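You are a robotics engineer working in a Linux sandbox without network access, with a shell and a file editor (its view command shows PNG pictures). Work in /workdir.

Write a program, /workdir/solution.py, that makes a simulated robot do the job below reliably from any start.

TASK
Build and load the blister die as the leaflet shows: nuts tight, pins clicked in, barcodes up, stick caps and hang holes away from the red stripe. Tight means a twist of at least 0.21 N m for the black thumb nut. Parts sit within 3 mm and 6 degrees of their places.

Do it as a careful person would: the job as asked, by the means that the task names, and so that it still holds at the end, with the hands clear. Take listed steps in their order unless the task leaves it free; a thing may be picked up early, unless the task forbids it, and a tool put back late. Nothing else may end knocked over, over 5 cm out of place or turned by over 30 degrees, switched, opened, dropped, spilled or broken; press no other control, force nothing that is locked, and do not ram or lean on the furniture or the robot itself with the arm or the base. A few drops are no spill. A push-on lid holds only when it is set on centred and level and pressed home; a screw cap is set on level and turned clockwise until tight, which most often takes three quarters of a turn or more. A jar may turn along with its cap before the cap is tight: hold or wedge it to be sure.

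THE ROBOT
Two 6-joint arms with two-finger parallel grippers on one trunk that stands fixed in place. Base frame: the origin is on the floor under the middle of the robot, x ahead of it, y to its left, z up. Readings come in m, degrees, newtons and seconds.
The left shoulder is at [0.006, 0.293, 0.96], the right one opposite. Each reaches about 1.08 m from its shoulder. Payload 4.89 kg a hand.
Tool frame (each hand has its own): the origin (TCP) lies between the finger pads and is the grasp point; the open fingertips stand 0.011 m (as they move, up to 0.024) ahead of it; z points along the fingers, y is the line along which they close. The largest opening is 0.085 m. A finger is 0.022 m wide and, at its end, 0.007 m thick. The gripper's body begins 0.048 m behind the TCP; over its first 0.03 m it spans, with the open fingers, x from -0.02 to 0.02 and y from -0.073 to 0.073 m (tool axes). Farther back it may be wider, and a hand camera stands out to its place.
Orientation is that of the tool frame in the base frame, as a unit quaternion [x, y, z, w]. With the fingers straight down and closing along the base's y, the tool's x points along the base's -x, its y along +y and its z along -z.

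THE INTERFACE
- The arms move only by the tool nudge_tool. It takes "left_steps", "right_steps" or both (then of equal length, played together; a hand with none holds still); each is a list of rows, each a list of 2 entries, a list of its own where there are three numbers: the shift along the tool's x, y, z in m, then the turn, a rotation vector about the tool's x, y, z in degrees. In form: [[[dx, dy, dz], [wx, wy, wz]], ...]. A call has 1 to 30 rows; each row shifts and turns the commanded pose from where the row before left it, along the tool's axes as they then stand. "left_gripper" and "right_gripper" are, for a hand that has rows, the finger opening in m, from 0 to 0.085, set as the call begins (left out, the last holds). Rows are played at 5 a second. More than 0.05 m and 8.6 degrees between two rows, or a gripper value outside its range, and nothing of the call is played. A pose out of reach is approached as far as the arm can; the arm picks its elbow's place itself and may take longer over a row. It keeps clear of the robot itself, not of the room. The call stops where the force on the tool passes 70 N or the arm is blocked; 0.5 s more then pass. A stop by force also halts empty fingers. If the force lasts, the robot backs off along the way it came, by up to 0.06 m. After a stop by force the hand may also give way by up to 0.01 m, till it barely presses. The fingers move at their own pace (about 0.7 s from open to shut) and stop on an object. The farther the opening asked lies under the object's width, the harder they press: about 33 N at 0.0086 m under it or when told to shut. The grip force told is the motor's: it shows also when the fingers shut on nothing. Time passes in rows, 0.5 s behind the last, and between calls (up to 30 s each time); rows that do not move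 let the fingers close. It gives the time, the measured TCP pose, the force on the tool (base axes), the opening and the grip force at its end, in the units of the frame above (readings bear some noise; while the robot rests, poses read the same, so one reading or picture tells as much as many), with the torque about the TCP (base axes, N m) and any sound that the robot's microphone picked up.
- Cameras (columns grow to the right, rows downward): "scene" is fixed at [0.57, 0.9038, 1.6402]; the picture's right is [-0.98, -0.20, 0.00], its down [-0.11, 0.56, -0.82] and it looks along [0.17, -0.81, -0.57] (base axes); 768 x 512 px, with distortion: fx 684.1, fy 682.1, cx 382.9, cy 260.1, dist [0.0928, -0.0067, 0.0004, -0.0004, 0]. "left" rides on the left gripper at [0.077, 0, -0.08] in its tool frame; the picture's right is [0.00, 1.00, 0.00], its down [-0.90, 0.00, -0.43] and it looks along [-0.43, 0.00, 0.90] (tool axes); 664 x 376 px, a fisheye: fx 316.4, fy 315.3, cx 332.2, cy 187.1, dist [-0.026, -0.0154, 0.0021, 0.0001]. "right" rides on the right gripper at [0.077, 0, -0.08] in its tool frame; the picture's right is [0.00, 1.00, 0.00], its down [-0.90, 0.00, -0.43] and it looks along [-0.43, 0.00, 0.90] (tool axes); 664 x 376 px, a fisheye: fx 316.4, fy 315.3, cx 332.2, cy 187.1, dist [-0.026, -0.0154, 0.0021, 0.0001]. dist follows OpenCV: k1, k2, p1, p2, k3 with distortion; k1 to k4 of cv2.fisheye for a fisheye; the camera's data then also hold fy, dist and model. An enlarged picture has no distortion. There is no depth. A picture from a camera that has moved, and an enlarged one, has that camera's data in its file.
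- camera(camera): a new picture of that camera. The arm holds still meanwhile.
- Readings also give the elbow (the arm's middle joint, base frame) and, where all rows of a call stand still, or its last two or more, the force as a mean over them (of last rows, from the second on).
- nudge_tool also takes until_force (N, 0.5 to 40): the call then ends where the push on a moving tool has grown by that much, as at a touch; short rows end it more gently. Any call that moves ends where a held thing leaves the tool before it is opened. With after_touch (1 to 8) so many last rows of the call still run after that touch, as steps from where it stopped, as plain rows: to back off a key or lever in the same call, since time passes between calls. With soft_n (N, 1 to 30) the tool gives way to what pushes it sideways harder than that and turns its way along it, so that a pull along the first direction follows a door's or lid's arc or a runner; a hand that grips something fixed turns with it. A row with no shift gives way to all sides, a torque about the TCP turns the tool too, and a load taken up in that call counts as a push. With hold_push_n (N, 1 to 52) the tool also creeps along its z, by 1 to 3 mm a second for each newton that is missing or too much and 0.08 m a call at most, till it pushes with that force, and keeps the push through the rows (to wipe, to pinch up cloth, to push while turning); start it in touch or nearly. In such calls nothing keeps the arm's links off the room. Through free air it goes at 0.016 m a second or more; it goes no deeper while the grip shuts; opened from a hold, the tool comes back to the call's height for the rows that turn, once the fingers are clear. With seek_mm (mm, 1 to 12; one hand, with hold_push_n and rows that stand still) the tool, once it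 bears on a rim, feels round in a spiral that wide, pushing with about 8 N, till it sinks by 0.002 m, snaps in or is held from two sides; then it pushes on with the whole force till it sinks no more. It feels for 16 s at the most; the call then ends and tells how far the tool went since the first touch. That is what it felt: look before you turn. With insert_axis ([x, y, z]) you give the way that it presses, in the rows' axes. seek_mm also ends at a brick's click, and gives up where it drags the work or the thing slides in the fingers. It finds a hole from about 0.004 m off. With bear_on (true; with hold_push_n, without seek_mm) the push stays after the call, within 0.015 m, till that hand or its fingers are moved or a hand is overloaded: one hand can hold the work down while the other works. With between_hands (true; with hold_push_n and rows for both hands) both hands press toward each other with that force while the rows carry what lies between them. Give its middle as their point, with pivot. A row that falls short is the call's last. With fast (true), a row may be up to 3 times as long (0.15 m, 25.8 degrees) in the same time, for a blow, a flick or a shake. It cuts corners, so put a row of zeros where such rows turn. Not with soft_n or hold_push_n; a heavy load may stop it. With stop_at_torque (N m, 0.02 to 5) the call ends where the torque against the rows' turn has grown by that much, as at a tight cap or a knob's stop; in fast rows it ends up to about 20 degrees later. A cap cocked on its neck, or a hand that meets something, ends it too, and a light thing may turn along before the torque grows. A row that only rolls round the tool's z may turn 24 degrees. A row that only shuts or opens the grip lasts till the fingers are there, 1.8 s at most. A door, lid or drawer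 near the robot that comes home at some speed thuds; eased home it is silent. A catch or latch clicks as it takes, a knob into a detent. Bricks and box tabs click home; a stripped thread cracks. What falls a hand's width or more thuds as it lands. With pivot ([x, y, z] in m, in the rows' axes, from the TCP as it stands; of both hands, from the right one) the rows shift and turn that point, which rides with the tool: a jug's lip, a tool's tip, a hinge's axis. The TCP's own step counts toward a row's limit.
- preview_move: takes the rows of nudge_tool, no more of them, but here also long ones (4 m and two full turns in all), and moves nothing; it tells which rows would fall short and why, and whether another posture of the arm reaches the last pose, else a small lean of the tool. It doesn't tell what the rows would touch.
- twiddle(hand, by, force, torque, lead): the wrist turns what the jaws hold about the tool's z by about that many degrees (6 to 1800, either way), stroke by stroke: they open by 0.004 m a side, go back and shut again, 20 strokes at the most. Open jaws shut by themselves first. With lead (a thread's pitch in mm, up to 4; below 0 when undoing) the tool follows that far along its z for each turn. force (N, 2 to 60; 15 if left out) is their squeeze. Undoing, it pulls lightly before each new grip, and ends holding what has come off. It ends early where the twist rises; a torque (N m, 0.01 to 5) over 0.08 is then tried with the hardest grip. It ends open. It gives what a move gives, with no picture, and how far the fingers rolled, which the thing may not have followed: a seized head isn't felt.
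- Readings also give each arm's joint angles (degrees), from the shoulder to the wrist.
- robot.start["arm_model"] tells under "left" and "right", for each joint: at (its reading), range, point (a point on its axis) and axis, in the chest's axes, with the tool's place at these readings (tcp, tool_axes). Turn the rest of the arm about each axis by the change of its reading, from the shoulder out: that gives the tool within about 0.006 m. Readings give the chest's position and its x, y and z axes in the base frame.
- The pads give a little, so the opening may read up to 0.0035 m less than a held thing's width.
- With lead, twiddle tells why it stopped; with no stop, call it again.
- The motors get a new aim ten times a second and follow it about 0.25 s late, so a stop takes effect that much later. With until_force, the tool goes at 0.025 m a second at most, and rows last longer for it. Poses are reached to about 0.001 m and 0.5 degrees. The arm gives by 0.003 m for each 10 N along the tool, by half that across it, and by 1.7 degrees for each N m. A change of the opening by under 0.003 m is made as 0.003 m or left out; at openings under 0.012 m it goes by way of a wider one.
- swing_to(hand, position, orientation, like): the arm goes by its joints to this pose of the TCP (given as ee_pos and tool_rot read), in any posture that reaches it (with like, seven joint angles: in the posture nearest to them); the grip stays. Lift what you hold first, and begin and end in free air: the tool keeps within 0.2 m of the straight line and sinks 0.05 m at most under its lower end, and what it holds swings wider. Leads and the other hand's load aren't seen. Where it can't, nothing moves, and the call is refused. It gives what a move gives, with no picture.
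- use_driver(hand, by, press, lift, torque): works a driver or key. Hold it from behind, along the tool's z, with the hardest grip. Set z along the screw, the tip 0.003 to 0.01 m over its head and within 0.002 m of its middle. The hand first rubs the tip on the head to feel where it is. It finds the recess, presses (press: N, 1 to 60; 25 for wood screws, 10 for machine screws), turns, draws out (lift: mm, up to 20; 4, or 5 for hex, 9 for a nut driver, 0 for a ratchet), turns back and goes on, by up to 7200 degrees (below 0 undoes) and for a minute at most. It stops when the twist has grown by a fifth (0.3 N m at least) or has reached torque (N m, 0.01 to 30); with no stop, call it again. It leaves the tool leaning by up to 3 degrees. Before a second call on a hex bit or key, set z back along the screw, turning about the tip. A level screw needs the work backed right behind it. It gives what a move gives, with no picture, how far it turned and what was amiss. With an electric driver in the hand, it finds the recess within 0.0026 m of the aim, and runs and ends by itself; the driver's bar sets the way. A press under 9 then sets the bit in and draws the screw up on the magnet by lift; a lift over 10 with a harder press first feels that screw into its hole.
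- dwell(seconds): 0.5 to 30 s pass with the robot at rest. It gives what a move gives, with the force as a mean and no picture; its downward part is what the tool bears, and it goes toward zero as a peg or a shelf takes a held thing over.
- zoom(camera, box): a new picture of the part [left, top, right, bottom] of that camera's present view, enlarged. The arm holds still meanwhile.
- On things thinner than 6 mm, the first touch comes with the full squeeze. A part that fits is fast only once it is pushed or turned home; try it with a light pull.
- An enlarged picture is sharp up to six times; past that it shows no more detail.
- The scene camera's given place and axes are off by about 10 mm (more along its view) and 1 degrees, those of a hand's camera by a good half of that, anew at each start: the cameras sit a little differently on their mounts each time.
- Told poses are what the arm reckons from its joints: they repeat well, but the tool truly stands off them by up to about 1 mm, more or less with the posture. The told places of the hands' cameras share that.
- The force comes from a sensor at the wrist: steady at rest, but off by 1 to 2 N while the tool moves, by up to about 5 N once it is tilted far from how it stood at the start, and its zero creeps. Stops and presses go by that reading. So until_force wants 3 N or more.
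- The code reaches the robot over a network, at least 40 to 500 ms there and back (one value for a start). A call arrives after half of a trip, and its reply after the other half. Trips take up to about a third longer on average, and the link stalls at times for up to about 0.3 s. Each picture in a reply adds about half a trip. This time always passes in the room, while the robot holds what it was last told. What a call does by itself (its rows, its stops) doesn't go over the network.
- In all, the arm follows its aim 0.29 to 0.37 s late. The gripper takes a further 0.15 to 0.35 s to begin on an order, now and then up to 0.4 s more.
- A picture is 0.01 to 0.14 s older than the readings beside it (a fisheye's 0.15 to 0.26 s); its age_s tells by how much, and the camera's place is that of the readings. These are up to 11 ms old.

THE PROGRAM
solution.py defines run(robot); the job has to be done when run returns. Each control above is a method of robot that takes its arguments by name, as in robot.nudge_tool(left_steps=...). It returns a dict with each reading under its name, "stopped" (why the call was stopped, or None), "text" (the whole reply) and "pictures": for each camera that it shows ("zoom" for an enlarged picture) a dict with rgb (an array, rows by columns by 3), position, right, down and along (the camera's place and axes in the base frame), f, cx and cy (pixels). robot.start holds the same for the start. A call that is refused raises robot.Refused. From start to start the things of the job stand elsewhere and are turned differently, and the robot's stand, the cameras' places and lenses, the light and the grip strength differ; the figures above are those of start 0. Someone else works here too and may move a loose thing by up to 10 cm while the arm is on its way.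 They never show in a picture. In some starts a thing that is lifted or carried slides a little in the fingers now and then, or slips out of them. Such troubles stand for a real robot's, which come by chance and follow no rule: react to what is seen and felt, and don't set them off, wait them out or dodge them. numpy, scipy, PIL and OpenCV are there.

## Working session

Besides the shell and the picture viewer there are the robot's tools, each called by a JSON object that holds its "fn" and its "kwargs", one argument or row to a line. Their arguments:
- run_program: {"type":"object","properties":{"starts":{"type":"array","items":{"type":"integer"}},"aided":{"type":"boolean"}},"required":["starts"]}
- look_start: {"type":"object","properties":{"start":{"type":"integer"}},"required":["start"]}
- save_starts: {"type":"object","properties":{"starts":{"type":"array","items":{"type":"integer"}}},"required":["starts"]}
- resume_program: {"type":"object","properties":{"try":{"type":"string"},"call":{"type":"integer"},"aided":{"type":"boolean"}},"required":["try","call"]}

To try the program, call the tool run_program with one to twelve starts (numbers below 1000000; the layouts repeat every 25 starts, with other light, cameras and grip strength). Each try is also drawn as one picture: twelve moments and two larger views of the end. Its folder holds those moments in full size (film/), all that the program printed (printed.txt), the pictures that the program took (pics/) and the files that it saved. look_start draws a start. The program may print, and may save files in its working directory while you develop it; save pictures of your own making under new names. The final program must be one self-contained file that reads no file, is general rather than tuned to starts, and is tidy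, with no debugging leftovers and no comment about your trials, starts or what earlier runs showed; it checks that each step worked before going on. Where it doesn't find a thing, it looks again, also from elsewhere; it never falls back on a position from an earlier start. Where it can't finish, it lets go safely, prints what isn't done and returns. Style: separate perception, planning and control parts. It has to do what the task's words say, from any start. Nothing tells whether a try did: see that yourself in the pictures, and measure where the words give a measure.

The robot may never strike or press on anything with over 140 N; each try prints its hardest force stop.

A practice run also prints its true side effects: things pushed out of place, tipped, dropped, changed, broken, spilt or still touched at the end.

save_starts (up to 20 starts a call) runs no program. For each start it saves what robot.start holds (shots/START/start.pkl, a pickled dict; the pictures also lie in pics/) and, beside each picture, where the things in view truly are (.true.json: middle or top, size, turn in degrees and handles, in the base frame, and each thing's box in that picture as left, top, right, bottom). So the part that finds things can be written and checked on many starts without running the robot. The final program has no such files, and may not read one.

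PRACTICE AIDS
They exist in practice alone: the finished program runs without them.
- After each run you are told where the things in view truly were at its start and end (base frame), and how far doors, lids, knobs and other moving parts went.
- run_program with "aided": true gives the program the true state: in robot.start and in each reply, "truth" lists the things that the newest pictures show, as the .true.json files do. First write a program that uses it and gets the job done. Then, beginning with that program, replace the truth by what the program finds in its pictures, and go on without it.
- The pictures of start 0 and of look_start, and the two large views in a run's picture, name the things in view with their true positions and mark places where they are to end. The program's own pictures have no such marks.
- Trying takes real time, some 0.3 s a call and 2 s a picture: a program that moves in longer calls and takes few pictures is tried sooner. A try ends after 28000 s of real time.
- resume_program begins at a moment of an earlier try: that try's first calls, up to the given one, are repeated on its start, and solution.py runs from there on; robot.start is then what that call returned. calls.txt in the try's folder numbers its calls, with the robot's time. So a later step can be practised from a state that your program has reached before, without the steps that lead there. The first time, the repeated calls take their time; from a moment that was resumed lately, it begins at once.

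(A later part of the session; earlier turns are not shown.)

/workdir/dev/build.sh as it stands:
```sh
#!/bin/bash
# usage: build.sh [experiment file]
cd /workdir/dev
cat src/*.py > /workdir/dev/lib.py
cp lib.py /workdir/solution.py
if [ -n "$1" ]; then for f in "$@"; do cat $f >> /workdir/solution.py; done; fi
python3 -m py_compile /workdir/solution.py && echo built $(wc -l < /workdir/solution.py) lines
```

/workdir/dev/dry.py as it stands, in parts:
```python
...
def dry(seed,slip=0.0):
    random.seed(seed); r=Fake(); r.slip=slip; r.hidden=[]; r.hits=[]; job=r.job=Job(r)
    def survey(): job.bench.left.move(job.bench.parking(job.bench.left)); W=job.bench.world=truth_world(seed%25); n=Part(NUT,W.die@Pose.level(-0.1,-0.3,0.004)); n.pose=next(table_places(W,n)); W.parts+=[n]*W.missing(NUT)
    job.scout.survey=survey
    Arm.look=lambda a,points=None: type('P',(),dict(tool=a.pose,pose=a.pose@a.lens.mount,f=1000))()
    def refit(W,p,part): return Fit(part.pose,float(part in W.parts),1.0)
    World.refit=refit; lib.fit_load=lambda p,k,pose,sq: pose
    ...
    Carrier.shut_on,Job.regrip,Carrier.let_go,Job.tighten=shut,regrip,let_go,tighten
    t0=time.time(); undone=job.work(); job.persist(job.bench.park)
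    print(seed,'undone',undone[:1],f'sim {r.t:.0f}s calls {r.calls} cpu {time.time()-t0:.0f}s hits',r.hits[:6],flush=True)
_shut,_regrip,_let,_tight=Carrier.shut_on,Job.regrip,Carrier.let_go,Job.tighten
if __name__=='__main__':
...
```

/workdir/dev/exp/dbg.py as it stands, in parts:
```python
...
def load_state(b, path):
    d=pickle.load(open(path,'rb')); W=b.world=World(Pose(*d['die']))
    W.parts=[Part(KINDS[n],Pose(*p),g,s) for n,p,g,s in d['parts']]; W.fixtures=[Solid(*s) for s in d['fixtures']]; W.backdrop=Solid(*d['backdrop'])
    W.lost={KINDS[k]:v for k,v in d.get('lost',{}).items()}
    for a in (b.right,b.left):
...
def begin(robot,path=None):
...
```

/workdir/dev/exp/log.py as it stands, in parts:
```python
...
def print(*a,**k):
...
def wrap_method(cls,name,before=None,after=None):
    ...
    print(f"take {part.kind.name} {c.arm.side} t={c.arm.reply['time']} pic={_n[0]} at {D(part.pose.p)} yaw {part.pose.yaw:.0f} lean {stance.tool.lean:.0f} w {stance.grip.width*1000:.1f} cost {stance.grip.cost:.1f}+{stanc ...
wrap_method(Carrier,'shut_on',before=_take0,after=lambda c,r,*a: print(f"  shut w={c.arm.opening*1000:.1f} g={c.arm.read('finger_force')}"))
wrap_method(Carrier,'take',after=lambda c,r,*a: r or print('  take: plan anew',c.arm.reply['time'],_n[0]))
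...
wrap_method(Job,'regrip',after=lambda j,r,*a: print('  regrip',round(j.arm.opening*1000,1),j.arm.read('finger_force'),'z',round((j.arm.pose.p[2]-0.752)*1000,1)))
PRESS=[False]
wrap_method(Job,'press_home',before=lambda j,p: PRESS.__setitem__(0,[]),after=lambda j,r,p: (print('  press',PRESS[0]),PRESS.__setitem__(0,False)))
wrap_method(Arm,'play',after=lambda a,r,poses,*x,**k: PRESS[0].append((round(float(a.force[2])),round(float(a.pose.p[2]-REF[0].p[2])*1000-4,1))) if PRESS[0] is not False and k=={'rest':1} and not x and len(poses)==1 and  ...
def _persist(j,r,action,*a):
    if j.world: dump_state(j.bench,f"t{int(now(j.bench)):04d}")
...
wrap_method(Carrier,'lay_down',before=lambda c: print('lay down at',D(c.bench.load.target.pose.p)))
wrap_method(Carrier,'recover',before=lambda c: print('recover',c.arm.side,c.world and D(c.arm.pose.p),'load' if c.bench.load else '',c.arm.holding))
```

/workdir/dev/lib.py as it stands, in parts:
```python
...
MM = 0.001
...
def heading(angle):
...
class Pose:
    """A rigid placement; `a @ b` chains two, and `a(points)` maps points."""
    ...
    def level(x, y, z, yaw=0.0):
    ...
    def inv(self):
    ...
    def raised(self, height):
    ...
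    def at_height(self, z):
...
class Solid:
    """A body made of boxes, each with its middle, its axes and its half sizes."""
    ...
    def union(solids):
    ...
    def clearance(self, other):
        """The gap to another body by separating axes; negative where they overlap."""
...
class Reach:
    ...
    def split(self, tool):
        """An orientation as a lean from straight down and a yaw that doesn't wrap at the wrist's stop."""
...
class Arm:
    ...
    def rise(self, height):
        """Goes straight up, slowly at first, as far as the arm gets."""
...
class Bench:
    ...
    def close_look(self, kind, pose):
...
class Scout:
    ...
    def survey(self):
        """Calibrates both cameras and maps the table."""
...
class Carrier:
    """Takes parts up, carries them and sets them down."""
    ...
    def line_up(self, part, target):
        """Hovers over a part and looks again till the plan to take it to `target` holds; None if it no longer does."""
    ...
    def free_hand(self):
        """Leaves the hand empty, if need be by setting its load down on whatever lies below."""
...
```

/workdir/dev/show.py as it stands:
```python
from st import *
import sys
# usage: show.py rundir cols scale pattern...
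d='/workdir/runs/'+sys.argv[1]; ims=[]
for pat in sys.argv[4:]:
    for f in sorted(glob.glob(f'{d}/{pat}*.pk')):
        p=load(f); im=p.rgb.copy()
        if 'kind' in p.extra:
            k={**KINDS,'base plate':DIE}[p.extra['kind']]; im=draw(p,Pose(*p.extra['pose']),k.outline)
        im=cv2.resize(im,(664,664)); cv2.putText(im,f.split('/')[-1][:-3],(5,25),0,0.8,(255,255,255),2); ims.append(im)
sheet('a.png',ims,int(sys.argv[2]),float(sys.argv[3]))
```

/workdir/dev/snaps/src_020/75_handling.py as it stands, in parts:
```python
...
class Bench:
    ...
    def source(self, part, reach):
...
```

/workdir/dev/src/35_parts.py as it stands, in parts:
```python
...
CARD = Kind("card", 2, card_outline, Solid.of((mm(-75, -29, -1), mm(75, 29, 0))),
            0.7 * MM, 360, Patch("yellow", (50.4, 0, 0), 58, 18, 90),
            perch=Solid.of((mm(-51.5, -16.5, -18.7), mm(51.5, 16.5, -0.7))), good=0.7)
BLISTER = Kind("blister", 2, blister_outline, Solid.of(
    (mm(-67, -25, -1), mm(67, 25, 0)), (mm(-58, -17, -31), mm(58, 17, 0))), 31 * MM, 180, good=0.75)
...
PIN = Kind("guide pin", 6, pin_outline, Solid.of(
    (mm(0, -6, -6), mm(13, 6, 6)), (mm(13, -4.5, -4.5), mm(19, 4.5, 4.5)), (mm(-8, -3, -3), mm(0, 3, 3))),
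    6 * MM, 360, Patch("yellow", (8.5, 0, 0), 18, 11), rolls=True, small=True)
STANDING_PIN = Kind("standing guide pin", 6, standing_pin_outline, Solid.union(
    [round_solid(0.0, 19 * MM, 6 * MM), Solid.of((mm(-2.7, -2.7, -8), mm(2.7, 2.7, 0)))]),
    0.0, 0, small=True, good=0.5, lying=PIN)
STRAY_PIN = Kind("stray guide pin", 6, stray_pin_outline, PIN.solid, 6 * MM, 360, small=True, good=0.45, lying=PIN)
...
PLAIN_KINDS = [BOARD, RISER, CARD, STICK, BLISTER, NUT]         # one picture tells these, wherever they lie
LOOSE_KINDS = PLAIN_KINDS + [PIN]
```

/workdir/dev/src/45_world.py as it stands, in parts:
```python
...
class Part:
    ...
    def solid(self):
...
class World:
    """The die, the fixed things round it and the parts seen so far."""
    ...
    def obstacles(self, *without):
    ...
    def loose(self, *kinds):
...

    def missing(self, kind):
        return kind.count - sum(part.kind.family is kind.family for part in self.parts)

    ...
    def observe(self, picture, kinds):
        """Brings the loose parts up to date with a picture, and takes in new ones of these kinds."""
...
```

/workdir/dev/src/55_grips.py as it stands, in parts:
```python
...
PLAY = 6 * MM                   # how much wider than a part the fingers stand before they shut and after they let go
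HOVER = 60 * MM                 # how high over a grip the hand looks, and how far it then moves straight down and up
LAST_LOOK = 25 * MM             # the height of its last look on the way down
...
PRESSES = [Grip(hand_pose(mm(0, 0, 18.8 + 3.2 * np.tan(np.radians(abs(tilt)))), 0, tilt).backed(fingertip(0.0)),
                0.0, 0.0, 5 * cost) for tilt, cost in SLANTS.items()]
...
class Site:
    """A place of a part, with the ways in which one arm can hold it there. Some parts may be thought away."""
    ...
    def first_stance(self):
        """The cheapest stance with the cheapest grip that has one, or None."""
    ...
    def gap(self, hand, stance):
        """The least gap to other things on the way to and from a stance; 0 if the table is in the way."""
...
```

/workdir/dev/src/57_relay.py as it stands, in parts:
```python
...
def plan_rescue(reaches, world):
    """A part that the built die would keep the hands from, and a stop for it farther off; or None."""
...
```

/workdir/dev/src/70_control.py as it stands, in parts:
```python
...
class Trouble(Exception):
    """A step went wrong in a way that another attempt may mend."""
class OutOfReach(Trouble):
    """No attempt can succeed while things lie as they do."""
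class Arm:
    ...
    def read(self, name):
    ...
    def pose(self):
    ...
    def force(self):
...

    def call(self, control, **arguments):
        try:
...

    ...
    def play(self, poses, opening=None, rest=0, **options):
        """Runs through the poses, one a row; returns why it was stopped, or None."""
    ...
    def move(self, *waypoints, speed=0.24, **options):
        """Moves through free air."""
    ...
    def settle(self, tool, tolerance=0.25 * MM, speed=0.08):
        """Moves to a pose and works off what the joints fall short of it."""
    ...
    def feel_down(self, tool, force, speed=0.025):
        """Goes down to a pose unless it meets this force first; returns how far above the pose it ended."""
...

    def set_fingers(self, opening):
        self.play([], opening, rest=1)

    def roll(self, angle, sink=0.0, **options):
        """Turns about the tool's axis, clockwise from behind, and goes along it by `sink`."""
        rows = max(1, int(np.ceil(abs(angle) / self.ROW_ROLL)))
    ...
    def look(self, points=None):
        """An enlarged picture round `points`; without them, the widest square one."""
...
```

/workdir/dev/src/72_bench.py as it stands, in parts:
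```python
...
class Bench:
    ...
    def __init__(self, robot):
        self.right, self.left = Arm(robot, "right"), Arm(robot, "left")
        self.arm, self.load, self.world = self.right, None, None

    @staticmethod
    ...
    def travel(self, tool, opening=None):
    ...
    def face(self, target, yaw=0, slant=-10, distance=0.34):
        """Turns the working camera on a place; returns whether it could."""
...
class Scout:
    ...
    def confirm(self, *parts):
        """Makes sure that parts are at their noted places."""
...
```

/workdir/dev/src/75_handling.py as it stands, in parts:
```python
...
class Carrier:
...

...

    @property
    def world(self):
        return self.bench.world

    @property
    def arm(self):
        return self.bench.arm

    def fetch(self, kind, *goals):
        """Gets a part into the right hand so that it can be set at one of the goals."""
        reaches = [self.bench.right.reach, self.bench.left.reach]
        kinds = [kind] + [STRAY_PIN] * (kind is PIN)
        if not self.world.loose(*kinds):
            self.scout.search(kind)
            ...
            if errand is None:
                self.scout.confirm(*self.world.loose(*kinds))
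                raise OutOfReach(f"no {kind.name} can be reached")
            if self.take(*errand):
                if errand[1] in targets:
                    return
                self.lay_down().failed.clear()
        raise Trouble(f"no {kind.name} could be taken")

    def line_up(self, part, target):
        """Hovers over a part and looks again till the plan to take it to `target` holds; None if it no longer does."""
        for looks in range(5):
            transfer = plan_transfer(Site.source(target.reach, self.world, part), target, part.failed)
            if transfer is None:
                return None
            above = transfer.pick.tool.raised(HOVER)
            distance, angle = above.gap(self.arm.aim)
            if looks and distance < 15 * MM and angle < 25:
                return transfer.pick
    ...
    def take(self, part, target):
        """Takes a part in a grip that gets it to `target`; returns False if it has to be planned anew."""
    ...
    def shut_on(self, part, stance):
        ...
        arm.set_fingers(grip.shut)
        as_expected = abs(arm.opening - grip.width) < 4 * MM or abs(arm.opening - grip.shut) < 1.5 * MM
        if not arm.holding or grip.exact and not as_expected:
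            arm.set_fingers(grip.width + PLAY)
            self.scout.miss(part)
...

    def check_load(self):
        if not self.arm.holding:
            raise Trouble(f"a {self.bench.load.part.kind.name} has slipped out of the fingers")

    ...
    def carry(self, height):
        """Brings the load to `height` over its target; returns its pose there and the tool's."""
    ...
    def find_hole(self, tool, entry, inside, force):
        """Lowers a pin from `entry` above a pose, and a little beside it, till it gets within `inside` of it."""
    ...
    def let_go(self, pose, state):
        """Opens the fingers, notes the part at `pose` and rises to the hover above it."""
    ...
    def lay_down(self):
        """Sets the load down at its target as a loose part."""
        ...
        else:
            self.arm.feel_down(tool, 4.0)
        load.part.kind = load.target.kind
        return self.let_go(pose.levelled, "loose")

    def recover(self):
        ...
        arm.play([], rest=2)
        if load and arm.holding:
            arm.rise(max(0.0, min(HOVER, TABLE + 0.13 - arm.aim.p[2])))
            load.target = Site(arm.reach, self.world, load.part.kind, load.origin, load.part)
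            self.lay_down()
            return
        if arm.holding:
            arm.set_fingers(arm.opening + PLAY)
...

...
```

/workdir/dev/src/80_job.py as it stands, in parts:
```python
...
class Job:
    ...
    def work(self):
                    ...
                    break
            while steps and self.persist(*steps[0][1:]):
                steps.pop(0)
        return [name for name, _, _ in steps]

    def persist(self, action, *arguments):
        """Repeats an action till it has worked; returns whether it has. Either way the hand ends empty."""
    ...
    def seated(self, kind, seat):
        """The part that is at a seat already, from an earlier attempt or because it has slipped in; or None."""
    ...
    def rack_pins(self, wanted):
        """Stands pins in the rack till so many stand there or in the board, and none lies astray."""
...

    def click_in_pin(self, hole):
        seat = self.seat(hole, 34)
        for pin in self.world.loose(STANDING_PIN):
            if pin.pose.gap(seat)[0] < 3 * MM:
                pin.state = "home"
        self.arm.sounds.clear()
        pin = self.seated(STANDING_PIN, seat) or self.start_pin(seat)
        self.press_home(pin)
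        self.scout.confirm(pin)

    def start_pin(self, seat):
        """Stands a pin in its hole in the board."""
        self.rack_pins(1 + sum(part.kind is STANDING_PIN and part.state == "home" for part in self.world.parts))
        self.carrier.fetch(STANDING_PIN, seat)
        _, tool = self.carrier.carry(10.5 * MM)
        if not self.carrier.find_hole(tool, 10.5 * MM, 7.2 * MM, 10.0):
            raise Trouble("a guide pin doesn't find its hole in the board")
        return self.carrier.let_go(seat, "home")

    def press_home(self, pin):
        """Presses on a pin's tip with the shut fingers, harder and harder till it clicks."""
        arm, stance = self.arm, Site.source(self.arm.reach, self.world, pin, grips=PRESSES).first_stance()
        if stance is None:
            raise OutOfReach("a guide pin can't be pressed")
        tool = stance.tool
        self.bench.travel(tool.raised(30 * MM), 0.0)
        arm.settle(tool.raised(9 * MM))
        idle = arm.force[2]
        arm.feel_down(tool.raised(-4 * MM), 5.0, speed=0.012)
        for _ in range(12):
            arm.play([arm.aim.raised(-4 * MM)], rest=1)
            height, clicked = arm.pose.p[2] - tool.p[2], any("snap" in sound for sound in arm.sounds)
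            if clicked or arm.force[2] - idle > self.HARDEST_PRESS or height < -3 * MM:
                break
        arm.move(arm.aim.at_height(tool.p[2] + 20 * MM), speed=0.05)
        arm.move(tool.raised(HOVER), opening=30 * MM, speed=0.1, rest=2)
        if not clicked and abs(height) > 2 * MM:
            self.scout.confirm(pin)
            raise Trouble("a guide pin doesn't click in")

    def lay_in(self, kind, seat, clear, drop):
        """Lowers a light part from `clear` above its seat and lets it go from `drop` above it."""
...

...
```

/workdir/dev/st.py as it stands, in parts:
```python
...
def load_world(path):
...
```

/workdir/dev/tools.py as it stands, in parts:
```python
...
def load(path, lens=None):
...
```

```bash
cd /workdir/dev/src; grep -c "heard: snap" ../../runs/022_start*/log.txt | tr '\n' ' '; grep -h "heard" ../../runs/022_start*/log.txt | sed 's/.*\(heard[^]]*\).*/\1/' | sort | uniq -c; python3 - <<'E'
def sub(f,a,b):
    s=open(f).read(); assert s.count(a)==1,(f,a,s.count(a)); open(f,'w').write(s.replace(a,b))
sub('70_control.py','''    def set_fingers(self, opening):
        self.play([], opening, rest=1)
''','''    def set_fingers(self, opening):
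        """A soft part may lose touch with the pads while it gives, which ends the call; then it gets more time."""
        if self.play([], opening, rest=1):
            self.play([], opening, rest=5)
''')
sub('70_control.py','''    def call(self, control''','''    def heard(self, sound):
        return any(sound in line for line in self.sounds)

    def call(self, control''')
sub('72_bench.py','''        self.arm, self.load, self.world = self.right, None, None
''','''        self.reaches = [self.right.reach, self.left.reach]
        self.arm, self.load, self.world = self.right, None, None
''')
sub('75_handling.py','''        reaches = [self.bench.right.reach, self.bench.left.reach]
        kinds = [kind] + [STRAY_PIN] * (kind is PIN)
''','''        reaches, kinds = self.bench.reaches, [kind] + [STRAY_PIN] * (kind is PIN)
''')
sub('75_handling.py','''                self.scout.confirm(*self.world.loose(*kinds))
''','''                self.scout.confirm(*self.world.loose_round(self.world.loose(*kinds)))
''')
sub('75_handling.py','''                if errand[1] in targets:
                    return
                self.lay_down().failed.clear()
        raise Trouble(f"no {kind.name} could be taken")
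''','''                if errand[1] in targets:
                    return
                self.lay_down().failed.clear()
        raise Trouble(f"no {kind.name} could be taken")

    def clear_round_die(self):
        """Moves the parts away that the built die would keep the hands from."""
        for _ in range(8):
            errand = plan_rescue(self.bench.reaches, self.world)
            if errand is None:
                return
            if self.take(*errand):
                self.lay_down().failed.clear()
''')
sub('45_world.py','''    def missing(self, kind):''','''    def loose_round(self, parts):
        """These loose parts and their loose neighbours."""
        near = Solid.union(part.solid for part in parts)
        return [part for part in self.parts if part.state == "loose" and part.solid.clearance(near) < 25 * MM]

    def missing(self, kind):''')
sub('75_handling.py','''        else:
            self.arm.feel_down(tool, 4.0)
        load.part.kind''','''        elif self.arm.feel_down(tool, 4.0) > 9 * MM:
            raise Trouble(f"something lies where a {load.part.kind.name} is to be laid down")
        load.part.kind''')
sub('75_handling.py','''            load.target = Site(arm.reach, self.world, load.part.kind, load.origin, load.part)
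            self.lay_down()
            return
''','''            aimed_at = load.target.pose.p
            load.target = Site(arm.reach, self.world, load.part.kind, load.origin, load.part)
            self.lay_down()
            if self.bench.face(aimed_at):
                self.world.observe(arm.look(), PLAIN_KINDS)
            return
''')
sub('80_job.py','''                    break
            while steps''','''                    break
            self.persist(self.carrier.clear_round_die)
            while steps''')
s=open('80_job.py').read()
a=s.index('    def click_in_pin'); b=s.index('    def lay_in')
s=s[:a]+'''    def click_in_pin(self, hole):
        seat = self.seat(hole, 34)
        self.arm.sounds.clear()
        pin = self.seated(STANDING_PIN, seat) or self.start_pin(seat)
        if not self.arm.heard("snap"):
            self.press_home(pin)
        self.scout.confirm(pin)

    def start_pin(self, seat):
        """Sets a pin in its hole in the board, and pushes it in as far as the grip can."""
        self.rack_pins(1 + sum(part.kind is STANDING_PIN and part.state == "home" for part in self.world.parts))
        self.carrier.fetch(STANDING_PIN, seat)
        _, tool = self.carrier.carry(10.5 * MM)
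        if not self.carrier.find_hole(tool, 10.5 * MM, 7.2 * MM, 10.0):
            raise Trouble("a guide pin doesn't find its hole in the board")
        self.push_in(tool)
        return self.carrier.let_go(seat, "home")

    def press_home(self, pin):
        """Presses on a pin's tip with the shut fingers. One that jams is noted as loose, to be set in anew."""
        arm, stance = self.arm, Site.source(self.arm.reach, self.world, pin, grips=PRESSES).first_stance()
        if stance is None:
            raise OutOfReach("a guide pin can't be pressed")
        tool = stance.tool
        self.bench.travel(tool.raised(30 * MM), 0.0)
        arm.settle(tool.raised(9 * MM))
        touch = arm.feel_down(tool.raised(-4 * MM), 5.0, speed=0.012) - 4 * MM
        height = self.push_in(tool)
        arm.move(arm.aim.at_height(tool.p[2] + 20 * MM), speed=0.05)
        arm.move(tool.raised(HOVER), opening=30 * MM, speed=0.1, rest=2)
        if not arm.heard("snap") and abs(touch) > 1.7 * MM:
            self.scout.confirm(pin)
            pin.pose, pin.state = pin.pose.raised(max(0.0, height)), "loose"
            raise Trouble("a guide pin doesn't click in")

    def push_in(self, tool):
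        """Pushes harder and harder till a pin clicks, then lets up; returns how far above `tool` the hand is."""
        arm, idle = self.arm, self.arm.force[2]
        for _ in range(12):
            if arm.heard("snap") or arm.force[2] - idle > self.HARDEST_PRESS or arm.pose.p[2] < tool.p[2] - 2 * MM:
                break
            arm.play([arm.aim.raised(-4 * MM)], rest=1)
        arm.move(arm.aim.at_height(arm.pose.p[2]), rest=1)
        return arm.pose.p[2] - tool.p[2]

'''+s[b:]
open('80_job.py','w').write(s)
E
cd ..; sed -i 's/Part(KINDS\[n\],Pose(\*p),g,s)/Part(KINDS[n],Pose(*p),g,state=s)/' exp/dbg.py st.py
python3 - <<'E'
s=open('exp/log.py').read()
a=s.index("PRESS=[False]"); b=s.index("def _persist")
s=s[:a]+'''PRESS=[False,None]
wrap_method(Job,'push_in',before=lambda j,t: (PRESS.__setitem__(0,[]),PRESS.__setitem__(1,t)),after=lambda j,r,p: (print('  push','held' if j.bench.load else 'top',PRESS[0],round(r*1000,1),j.arm.heard('snap')),PRESS.__setitem__(0,False)))
wrap_method(Arm,'play',after=lambda a,r,poses,*x,**k: PRESS[0].append((round(float(a.force[2])),round(float(a.pose.p[2]-PRESS[1].p[2])*1000,1))) if PRESS[0] is not False else None)
'''+s[b:]
open('exp/log.py','w').write(s)
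E
./build.sh exp/dbg.py exp/log.py; cat t7.py | head -40; ls exp
```

```text
../../runs/022_start58/log.txt:0 ../../runs/022_start59/log.txt:0 ../../runs/022_start60/log.txt:6 ../../runs/022_start61/log.txt:5 ../../runs/022_start65/log.txt:6 ../../runs/022_start68/log.txt:6 ../../runs/022_start71/log.txt:6 ../../runs/022_start72/log.txt:5 ../../runs/022_start74/log.txt:6 ../../runs/022_start75/log.txt:0      36 heard: snap'
      4 heard: snap', 'stopped in row 2 (right hand): the force on the tool passed its limit at 70 N (the reading'
built 2350 lines
from st import *
run=sys.argv[1]
W0,lens=load_world(f'/workdir/runs/{run}/survey.st')
for k,l in lens.items(): d=l.told.inv@l.mount; print(k,d.p*1000,turn_of(d.R))
W=World(W0.die)
for f in files(f'/workdir/runs/{run}/*.pk')[1:18]:
    p=load(f,lens[f.split('/')[-1][4]])
    before=set(W.parts); W.observe(p)
    s=lambda ps:[(q.kind.name[-5:],(W.die.inv(q.pose.p)*1000).round()[:2].tolist()) for q in ps]
    print(f[-12:],'+',s(set(W.parts)-before),'-',s(before-set(W.parts)))
    if '_l_' in f: print('    ',[(W.die.inv(t.pose.p).round(3).tolist(),round(t.share,2),round(t.sight,2)) for g in patch_guesses(p,RISER,TABLE+.024) for t in [fit_part(p,RISER,g[0],8*MM)]])
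calib0.py
data1.py
dbg.py
grip1.py
log.py
m1.py
m2.py
m3.py
m4.py
m5.py
survey.py
sv.py
```

```bash
cd /workdir/dev; cat > t14.py <<'E'
from st import *
import time
for run in sys.argv[1:]:
    W0,lens=load_world(f'/workdir/runs/{run}/survey.st'); W=World(W0.die); t=time.time()
    ps=[load(f,lens[f.split('/')[-1][4]]) for f in sorted(glob.glob(f'/workdir/runs/{run}/[0-9]*.pk'))[1:18]]
    for p in ps*2: W.observe(p,LOOSE_KINDS); p.cache.clear()
    D=lambda q:(q.kind.name[-5:],*(W.die.inv(q.pose.p)*1000).round()[:2].astype(int).tolist(),round(q.credit,2))
    diff=lambda A,B:[D(q) for q in A.parts if not any(o.kind is q.kind and o.pose.gap(q.pose)[0]<0.005 for o in B.parts)]
    print(run,{k.name:W.missing(k) for k in LOOSE_KINDS if W.missing(k)},'new',diff(W,W0),'gone',diff(W0,W),'low',[D(q) for q in W.parts if q.credit<0.75],round(time.time()-t),flush=True)
E
(python3 t14.py 022_start{58,59,60,61,65} 020_start{50,51,52,53} > /tmp/a.txt 2>&1 & python3 t14.py 022_start{68,71,72,74,75} 020_start{54,55,56,57} > /tmp/b.txt 2>&1; wait); cat /tmp/a.txt /tmp/b.txt
```

```text
022_start58 {} new [] gone [('stick', 51, 283, 1.0)] low [] 13
022_start59 {} new [] gone [] low [] 12
022_start60 {} new [] gone [] low [] 14
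022_start61 {} new [] gone [] low [] 13
022_start65 {} new [] gone [] low [] 14
020_start50 {} new [] gone [] low [] 14
020_start51 {} new [] gone [] low [('e pin', -129, 233, np.float64(0.7)), ('r bar', -188, 294, np.float64(0.62)), ('e pin', -156, 174, np.float64(0.68)), ('r bar', -110, 370, np.float64(0.72))] 15
020_start52 {} new [] gone [] low [] 14
020_start53 {} new [('e pin', -176, 251, np.float64(0.75))] gone [('e pin', -164, 263, 1.0)] low [('r bar', -99, 241, np.float64(0.74)), ('e pin', -176, 251, np.float64(0.75))] 14
022_start68 {} new [] gone [] low [] 13
022_start71 {} new [] gone [] low [] 12
022_start72 {} new [] gone [] low [('e pin', -217, -68, np.float64(0.71))] 13
022_start74 {} new [] gone [] low [] 12
022_start75 {} new [] gone [] low [] 13
020_start54 {} new [] gone [] low [] 13
020_start55 {} new [('r bar', 99, 169, np.float64(0.99)), ('r bar', -164, 331, np.float64(0.95)), ('b nut', -100, 281, np.float64(1.0))] gone [] low [] 15
020_start56 {} new [] gone [] low [] 13
020_start57 {} new [] gone [] low [('r bar', -84, 343, np.float64(0.75))] 13
```

```bash
cd /workdir/dev; python3 - <<'E'
s=open('dry.py').read()
s=s.replace("    t0=time.time(); undone","""    def lay(c,f=_lay):
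        L=c.bench.load
        if L.part.kind.family is not PIN: r.moved.append((L.part.kind.name[-5:],*(c.world.die.inv(L.origin.p)*1000).round()[:2].astype(int).tolist(),*(c.world.die.inv(L.target.pose.p)*1000).round()[:2].astype(int).tolist()))
        return f(c)
    Carrier.lay_down=lay; r.moved=[]
    t0=time.time(); undone""").replace("r.hits[:6],flush","r.hits[:6],[m for m in r.moved if m[0]!='board'],flush").replace("_shut,_regrip,","_lay=Carrier.lay_down\n_shut,_regrip,")
open('dry.py','w').write(s)
E
(timeout 560 python3 dry.py 0 $(seq 0 12) > /tmp/a.txt 2>&1 & timeout 560 python3 dry.py 0 $(seq 13 24) > /tmp/b.txt 2>&1; wait); cat /tmp/a.txt /tmp/b.txt | cut -c1-220
```

```text
0 undone [] sim 1005s calls 516 cpu 13s hits [] []
1 undone [] sim 1000s calls 517 cpu 13s hits [] []
2 undone [] sim 993s calls 514 cpu 11s hits [] []
3 undone [] sim 963s calls 499 cpu 13s hits [] []
4 undone [] sim 958s calls 492 cpu 10s hits [] []
5 undone [] sim 1009s calls 518 cpu 10s hits [] []
6 undone [] sim 986s calls 503 cpu 14s hits [] []
7 undone [] sim 976s calls 501 cpu 12s hits [] []
8 undone [] sim 1023s calls 527 cpu 13s hits [] []
9 undone [] sim 1045s calls 532 cpu 13s hits [] []
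10 undone [] sim 1047s calls 543 cpu 16s hits [] [('card', 39, -218, 73, -208)]
11 undone [] sim 962s calls 500 cpu 12s hits [] []
12 undone [] sim 999s calls 515 cpu 12s hits [] []
13 undone [] sim 985s calls 503 cpu 11s hits [] []
14 undone [] sim 994s calls 514 cpu 13s hits [] []
15 undone [] sim 1015s calls 526 cpu 26s hits [] [('b nut', -103, 88, -175, 175)]
16 undone [] sim 1000s calls 514 cpu 13s hits [] []
17 undone [] sim 1001s calls 515 cpu 11s hits [] []
18 undone [] sim 1041s calls 530 cpu 15s hits [] []
19 undone [] sim 973s calls 501 cpu 11s hits [] []
20 undone [] sim 1027s calls 530 cpu 12s hits [] []
21 undone [] sim 1040s calls 538 cpu 15s hits [] []
22 undone [] sim 1003s calls 517 cpu 13s hits [] []
23 undone [] sim 954s calls 489 cpu 10s hits [] []
24 undone [] sim 949s calls 489 cpu 12s hits [] []
```

```bash
cd /workdir/dev; cat > exp/sq.py <<'E'

def run(robot):
    j=begin(robot); W=j.world; arm=j.arm
    for kind,extra in ((CARD,[0]),(BLISTER,[0]),(CARD,[1,2,3,5,8,12]),(BLISTER,[2,4,8,12,20])):
        part=[p for p in W.loose(kind) if not getattr(p,'used',False)][0]; part.used=True
        site=Site.source(arm.reach,W,part)
        if not j.carrier.take(part,site): print('! no take'); continue
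        g=j.bench.load.grip; out=[]
        for e in extra:
            arm.set_fingers(g.shut-e*MM); arm.play([],rest=3)
            out.append((e,round(arm.opening*1000,1),arm.read('finger_force')))
            j.bench.close_look(kind,arm.aim@j.bench.load.held)
        _print('!',kind.name,D(part.pose.p),out,arm.sounds)
        try: j.carrier.lay_down()
        except Trouble as t: print('!',t); j.carrier.free_hand()
        j.bench.close_look(kind,part.pose)
E
./build.sh exp/dbg.py exp/log.py exp/sq.py
```

```text
built 2366 lines
```

{"fn": "run_program", "kwargs": {
  "starts": [4]
}}

```text
start 4: the program crashed; ended at 144 s after 126 calls; force stops 0; side effects: none; picture: runs/023_start4/film.png
truly, at the start (base frame, m): nest board middle [0.869, 0.079, 0.765], turned -90.0 degrees; riser bar middle [0.645, 0.086, 0.752], turned -169.0 degrees; trial blister middle [0.669, -0.424, 0.755], turned 84.0 degrees; trial glue stick middle [0.895, -0.735, 0.752], turned 158.0 degrees; trial card middle [0.896, -0.499, 0.758], turned -93.0 degrees; riser bar middle [0.722, 0.136, 0.752], turned 4.0 degrees; trial blister middle [0.703, -0.558, 0.755], turned -90.0 degrees; trial glue stick middle [0.744, -0.764, 0.752], turned -162.0 degrees; trial card middle [0.879, -0.625, 0.758], turned -81.0 degrees; guide pin middle [0.583, -0.152, 0.746], turned -41.0 degrees; guide pin middle [0.652, -0.04, 0.746], turned 33.0 degrees; guide pin middle [0.777, -0.46, 0.746], turned -71.0 degrees; guide pin middle [0.733, -0.048, 0.746], turned 76.0 degrees; guide pin middle [0.849, -0.405, 0.746], turned 4.0 degrees; guide pin middle [0.99, -0.238, 0.746], turned -70.0 degrees; black thumb nut middle [0.707, -0.143, 0.748], turned 59.0 degrees
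truly, at the end (base frame, m): nest board middle [0.869, 0.079, 0.765], turned -90.0 degrees; riser bar middle [0.645, 0.086, 0.752], turned -169.0 degrees; trial blister middle [0.669, -0.424, 0.755], turned 84.0 degrees; trial glue stick middle [0.895, -0.735, 0.752], turned 158.0 degrees; trial card middle [0.896, -0.499, 0.758], turned -93.0 degrees; riser bar middle [0.722, 0.136, 0.752], turned 4.0 degrees; trial blister middle [0.703, -0.558, 0.755], turned -90.0 degrees; trial glue stick middle [0.744, -0.764, 0.752], turned -162.0 degrees; trial card middle [0.879, -0.625, 0.758], turned -80.0 degrees; guide pin middle [0.583, -0.152, 0.746], turned -41.0 degrees; guide pin middle [0.652, -0.04, 0.746], turned 33.0 degrees; guide pin middle [0.777, -0.46, 0.746], turned -71.0 degrees; guide pin middle [0.733, -0.048, 0.746], turned 76.0 degrees; guide pin middle [0.849, -0.405, 0.746], turned 4.0 degrees; guide pin middle [0.99, -0.238, 0.746], turned -70.0 degrees; black thumb nut middle [0.707, -0.143, 0.748], turned 59.0 degrees
! card [  73. -375.    7.] [(0, 58.0, 8.2)] []
Traceback (most recent call last):
  File "solution.py", line 2357, in run
    if not j.carrier.take(part,site): print('! no take'); continue
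           ~~~~~~~~~~~~~~^^^^^^^^^^^
  File "solution.py", line 2290, in g
    r=f(self,*a,**k)
  File "solution.py", line 1873, in take
    self.shut_on(part, stance)
    ~~~~~~~~~~~~^^^^^^^^^^^^^^
  File "solution.py", line 2290, in g
    r=f(self,*a,**k)
  File "solution.py", line 1894, in shut_on
    raise Trouble(f"the fingers didn't shut on a {part.kind.name} as they should")
<run_path>.Trouble: the fingers didn't shut on a blister as they should
```

```bash
cd /workdir/dev; tail -22 ../runs/023_start4/log.txt | cut -c1-200; ls ../runs/023_start4/*.pk | tail -8; python3 show.py 023_start4 4 0.5 028 029 030 031 032 033 034 035
```

```text
survey [ 0.805 -0.249  0.752] {}
  seen 26 card [-0.1 -0.2  0. ] -0.0 (1.00 1.00)
  seen 27 card [ 0.1 -0.1  0. ] -0.0 (1.00 0.89)
take card right t=104.8 pic=27 at [  73. -375.    7.] yaw 10 lean 0 w 58.0 cost 0.0+0.2 
  feel t=106.9 d=[-0.6 -0.7 -0.5] r=[-0.3 -0.   0.1] w=64.1 g=0.0 F=[0.8 0.  0. ]
  shut w=58.0 g=8.4
lay down at [  73. -375.    7.]
  feel t=121.5 d=[ 0.3 -0.1 -0.1] r=[0.2 0.  0. ] w=58.0 g=8.3 F=[-0.3  0.3  0.6]
  seen 31 blister [-0.4 -0.8  0. ] 0.0 (1.00 1.00)
  seen 32 blister [-0.1  0.4  0. ] -0.0 (1.00 0.83)
take blister right t=134.2 pic=32 at [-136. -174.   19.] yaw 174 lean 0 w 50.0 cost 0.0+0.0 
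  feel t=136.3 d=[ 0.1 -0.6 -0. ] r=[ 0.1 -0.  -0.4] w=56.3 g=0.1 F=[0.1 0.4 0.2]
  forget blister loose [-136. -174.   19.] pic 32
  scan blister True pic 33 143.4
../runs/023_start4/026_r_p.pk
../runs/023_start4/027_r_p.pk
../runs/023_start4/028_r_p.pk
../runs/023_start4/029_r_p.pk
../runs/023_start4/030_r_p.pk
../runs/023_start4/031_r_p.pk
../runs/023_start4/032_r_p.pk
../runs/023_start4/033_r_p.pk
```

View /workdir/out/a.png

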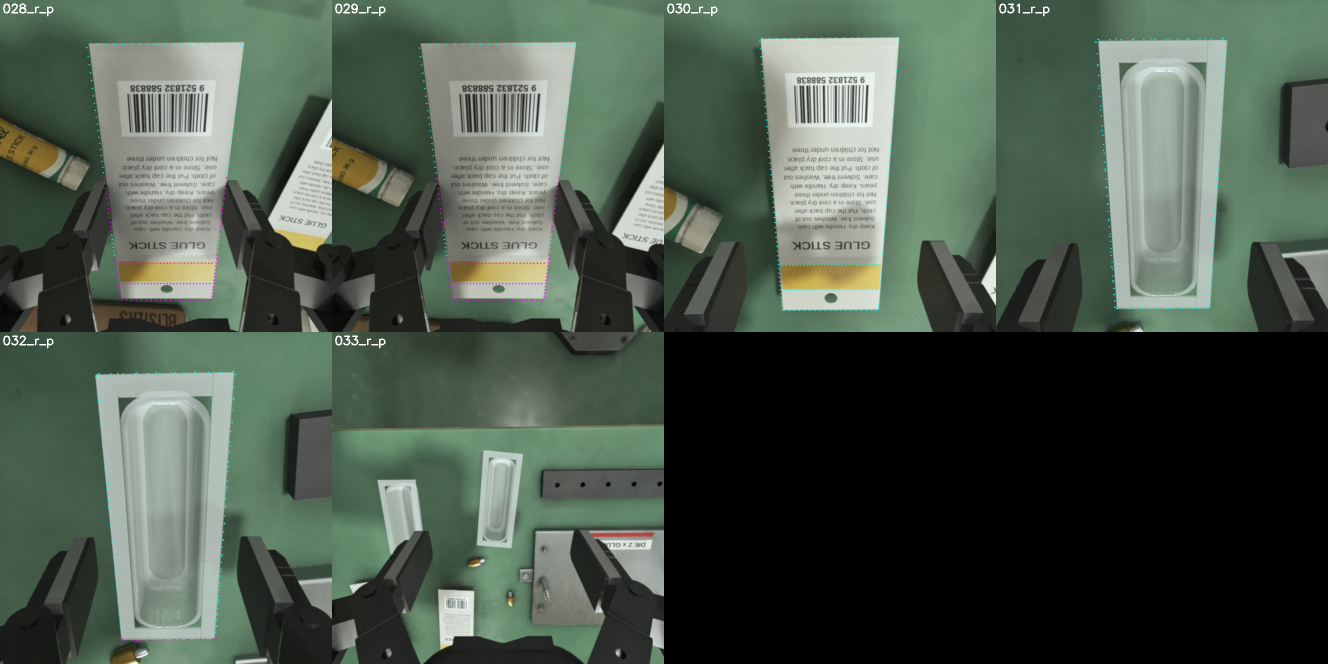

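```bash
cd /workdir/dev; cat > exp/sq.py <<'E'

def run(robot):
    j=begin(robot); W=j.world; arm=j.arm
    def at(part):
        site=Site.source(arm.reach,W,part); st=j.carrier.line_up(part,site)
        arm.move(st.tool.raised(40*MM),opening=st.grip.width+PLAY); arm.settle(st.tool.raised(LAST_LOOK)); arm.feel_down(st.tool,5.0); return st
    def R(): return f"{arm.opening*1000:.1f}/{arm.read('finger_force'):.1f}"+('S' if arm.reply['stopped'] else '')
    part=W.loose(BLISTER)[0]; st=at(part)
    for s in (6,6,6,6,4,4,4,5,5,5,7,7,7):
        out=[]; arm.play([],(50-s)*MM,rest=1); out.append(R())
        for k in range(4): arm.play([],rest=1); out.append(R())
        _print('!',s,*out); arm.set_fingers(56*MM)
    arm.rise(HOVER); j.bench.close_look(BLISTER,part.pose)
    for kind,extra in ((CARD,[2.2,5,8,12,20]),(BLISTER,[6,9,12,16,20,30])):
        part=W.loose(kind)[1]; st=at(part); out=[]
        for e in extra:
            arm.play([],st.grip.width-e*MM,rest=1); arm.play([],rest=4); out.append((e,R())); j.bench.close_look(kind,part.pose)
        _print('!',kind.name,D(part.pose.p),out,arm.sounds)
        arm.set_fingers(st.grip.width+PLAY); arm.rise(HOVER); j.bench.close_look(kind,part.pose)
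E
./build.sh exp/dbg.py exp/log.py exp/sq.py
```

```text
built 2369 lines
```

{"fn": "run_program", "kwargs": {
  "starts": [4]
}}

```text
start 4: the program ran to its end; ended at 252 s after 228 calls; force stops 0; side effects: none; picture: runs/024_start4/film.png
truly, at the start (base frame, m): nest board middle [0.869, 0.079, 0.765], turned -90.0 degrees; riser bar middle [0.645, 0.086, 0.752], turned -169.0 degrees; trial blister middle [0.669, -0.424, 0.755], turned 84.0 degrees; trial glue stick middle [0.895, -0.735, 0.752], turned 158.0 degrees; trial card middle [0.896, -0.499, 0.758], turned -93.0 degrees; riser bar middle [0.722, 0.136, 0.752], turned 4.0 degrees; trial blister middle [0.703, -0.558, 0.755], turned -90.0 degrees; trial glue stick middle [0.744, -0.764, 0.752], turned -162.0 degrees; trial card middle [0.879, -0.625, 0.758], turned -81.0 degrees; guide pin middle [0.583, -0.152, 0.746], turned -41.0 degrees; guide pin middle [0.652, -0.04, 0.746], turned 33.0 degrees; guide pin middle [0.777, -0.46, 0.746], turned -71.0 degrees; guide pin middle [0.733, -0.048, 0.746], turned 76.0 degrees; guide pin middle [0.849, -0.405, 0.746], turned 4.0 degrees; guide pin middle [0.99, -0.238, 0.746], turned -70.0 degrees; black thumb nut middle [0.707, -0.143, 0.748], turned 59.0 degrees
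truly, at the end (base frame, m): nest board middle [0.869, 0.079, 0.765], turned -90.0 degrees; riser bar middle [0.645, 0.086, 0.752], turned -169.0 degrees; trial blister middle [0.671, -0.423, 0.755], turned 85.0 degrees; trial glue stick middle [0.895, -0.735, 0.752], turned 158.0 degrees; trial card middle [0.896, -0.498, 0.758], turned -93.0 degrees; riser bar middle [0.722, 0.136, 0.752], turned 4.0 degrees; trial blister middle [0.703, -0.557, 0.755], turned -90.0 degrees; trial glue stick middle [0.744, -0.764, 0.752], turned -162.0 degrees; trial card middle [0.879, -0.625, 0.758], turned -81.0 degrees; guide pin middle [0.583, -0.152, 0.746], turned -41.0 degrees; guide pin middle [0.652, -0.04, 0.746], turned 33.0 degrees; guide pin middle [0.777, -0.46, 0.746], turned -71.0 degrees; guide pin middle [0.733, -0.048, 0.746], turned 76.0 degrees; guide pin middle [0.849, -0.405, 0.746], turned 4.0 degrees; guide pin middle [0.99, -0.238, 0.746], turned -70.0 degrees; black thumb nut middle [0.707, -0.143, 0.748], turned 59.0 degrees
! 6 45.5/4.0 45.5/4.2 45.5/3.8 45.5/4.5 45.5/4.4
! 6 45.5/4.3 45.5/4.0 45.5/3.9 45.5/4.0 45.5/3.9
! 6 45.5/4.2 45.5/4.3 45.5/4.2 45.5/4.2 45.5/3.4
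! 6 44.8/5.1 54.0/0.1S 45.5/4.5 45.2/4.1 45.2/4.1
! 4 46.8/2.2 46.8/2.6 46.8/1.9 46.8/2.4 46.8/2.0
! 4 46.4/2.5 46.4/2.8 46.4/2.5 46.4/2.0 46.4/2.3
! 4 46.1/3.0 46.1/3.2 46.1/3.4 46.1/2.7 46.1/3.3
! 5 45.5/3.9 45.5/4.0 45.5/3.8 45.5/3.5 45.5/4.0
! 5 48.1/1.2S 45.5/3.8 45.5/3.8 45.5/3.6 45.5/3.6
! 5 45.5/4.3 45.5/4.2 45.5/4.2 45.5/3.9 45.5/4.2
! 7 44.5/6.0 44.5/6.2 44.5/5.5 44.5/6.0 44.5/6.5
! 7 44.8/5.5 44.8/5.8 44.8/5.9 44.8/5.8 44.8/5.7
! 7 43.9/2.0S 44.8/5.4 44.8/4.9 44.8/4.7 44.8/4.7
! card [  90. -248.    7.] [(2.2, '58.0/8.0'), (5, '58.0/22.4'), (8, '58.0/38.6'), (12, '58.0/38.1'), (20, '58.0/38.2')] []
! blister [-102. -307.   19.] [(6, '44.8/5.1'), (9, '43.2/8.9'), (12, '41.9/17.7'), (16, '40.3/24.9'), (20, '39.2/34.2'), (30, '39.2/33.7')] []
```

```bash
cd /workdir/dev; ls ../runs/024_start4/*.pk | tail -17 | xargs -n1 basename | tr '\n' ' '; python3 show.py 024_start4 4 0.45 029 033 034 036 041 042
```

```text
026_r_p.pk 027_r_p.pk 028_r_p.pk 029_r_p.pk 030_r_p.pk 031_r_p.pk 032_r_p.pk 033_r_p.pk 034_r_p.pk 035_r_p.pk 036_r_p.pk 037_r_p.pk 038_r_p.pk 039_r_p.pk 040_r_p.pk 041_r_p.pk 042_r_p.pk 
```

View /workdir/out/a.png

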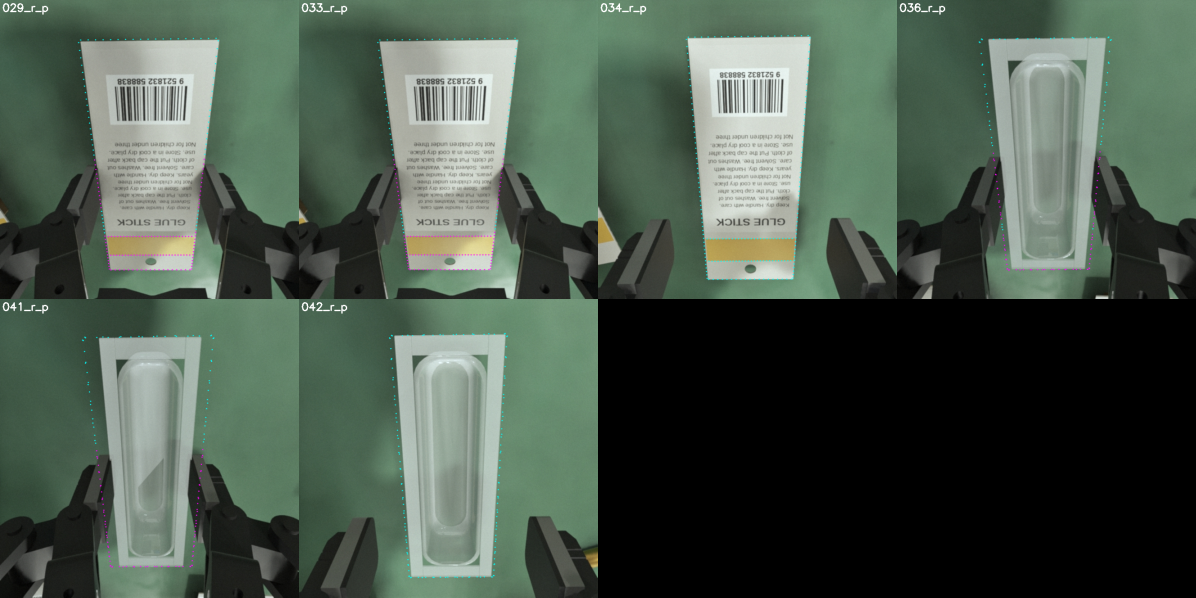

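```bash
cd /workdir/dev/src; python3 - <<'E'
def sub(f,a,b):
    s=open(f).read(); assert s.count(a)==1,(f,a,s.count(a)); open(f,'w').write(s.replace(a,b))
sub('70_control.py','''    def set_fingers(self, opening):
        """A soft part may lose touch with the pads while it gives, which ends the call; then it gets more time."""
        if self.play([], opening, rest=1):
            self.play([], opening, rest=5)
''','''    def set_fingers(self, opening):
        """Gives the fingers more time if the call ends early, as it may when a soft part gives."""
        if self.play([], opening, rest=1):
            self.play([], opening, rest=5)
''')
sub('70_control.py','''    @property
    def holding(self):
        return self.read("finger_force") > 1.0 and self.opening > 4 * MM

''','''    @property
    def pressing(self):
        return self.read("finger_force") > 1.0 and self.opening > 4 * MM

    def holds(self):
        """Whether something is in the fingers; a soft part may lose touch with them for a moment."""
        if not self.pressing:
            self.play([], rest=4)
        return self.pressing

''')
sub('75_handling.py','''        as_expected = abs(arm.opening - grip.width) < 4 * MM or abs(arm.opening - grip.shut) < 1.5 * MM
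        if not arm.holding or grip.exact and not as_expected:
''','''        if not arm.holds() or grip.exact and abs(arm.opening - grip.width) > max(4 * MM, grip.width / 7):
''')
sub('75_handling.py','if not self.arm.holding:','if not self.arm.holds():')
sub('75_handling.py','''        if load and arm.holding:''','''        if load and arm.holds():''')
sub('75_handling.py','''        if arm.holding:''','''        if arm.pressing:''')
sub('80_job.py','self.arm.holding','self.arm.pressing')
E
cd ..; sed -i 's/c.arm.holding/c.arm.pressing/' exp/log.py; python3 - <<'E'
s=open('exp/log.py').read()
s=s.replace("wrap_method(Carrier,'shut_on',before=_take0,after=lambda c,r,*a: print(f\"  shut w={c.arm.opening*1000:.1f} g={c.arm.read('finger_force')}\"))","wrap_method(Carrier,'shut_on',before=_take0)\nwrap_method(Arm,'set_fingers',after=lambda a,r,o: a.read('finger_force')>0.7 and o!=25*MM and o!=16*MM and print(f\"  shut w={a.opening*1000:.1f} g={a.read('finger_force')}\"))")
open('exp/log.py','w').write(s)
E
grep -n holding src/*.py exp/log.py dry.py; ./build.sh exp/dbg.py exp/log.py; python3 names.py | tail; python3 dry.py 0.02 3 9; rm -rf snaps/src_025; cp -r src snaps/src_025
cat > shuffle.py <<'E'
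"""Dry runs on layouts in which some parts are moved at random."""
from dry import *
import dry as D_, io, contextlib
_tw=truth_world
def shuffled(seed):
    def tw(s):
        W=_tw(s); rng=np.random.default_rng(seed)
        for p in rng.choice([p for p in W.parts if not p.kind.perch],6,replace=False):
            for _ in range(200):
                q=Pose.level(*(p.pose.p+heading(rng.uniform(0,360))*rng.uniform(0.03,0.1)),rng.uniform(0,360))
                S=p.kind.solid.at(q); c=W.die.inv(S.corners)
                if c[:,0].min()>-0.235 and c[:,1].min()>-0.62 and c[:,1].max()<0.52 and S.clearance(W.obstacles(p))>0.004: p.pose=q; break
        return W
    return tw
for s in map(int,sys.argv[1:]):
    D_.truth_world=shuffled(s); dry(s,0.0)
E
(nice python3 shuffle.py $(seq 100 199) > /tmp/shuf.txt 2>&1 &)
```

```text
built 2356 lines
unused local near loose_round
unused local cover refit
unused local search refit
unused local skew skew_grips
unused local middle skew_grips
unused local starts rises
unused local turn_on calibrate
unused local region examine
unused local taken rack_pin
unused run
Trying again: a guide pin has slipped out of the fingers
Trying again: a blister has slipped out of the fingers
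3 undone [] sim 1006s calls 526 cpu 15s hits [] []
   drop at [-162.  -85.    6.] stray guide pin
Trying again: a guide pin has slipped out of the fingers
   drop at [115. -80.  -6.] guide pin
Trying again: a guide pin has slipped out of the fingers
   drop at [123. -80.  -6.] guide pin
Trying again: a guide pin has slipped out of the fingers
Trying again: a thumb nut has slipped out of the fingers
   drop at [-158.   82.    6.] stray guide pin
Trying again: a standing guide pin has slipped out of the fingers
Trying again: a blister has slipped out of the fingers
9 undone [] sim 1230s calls 640 cpu 18s hits [(616, -3), (616, -3), (616, -3), (616, -3), (618, -3), (618, -3)] []
```

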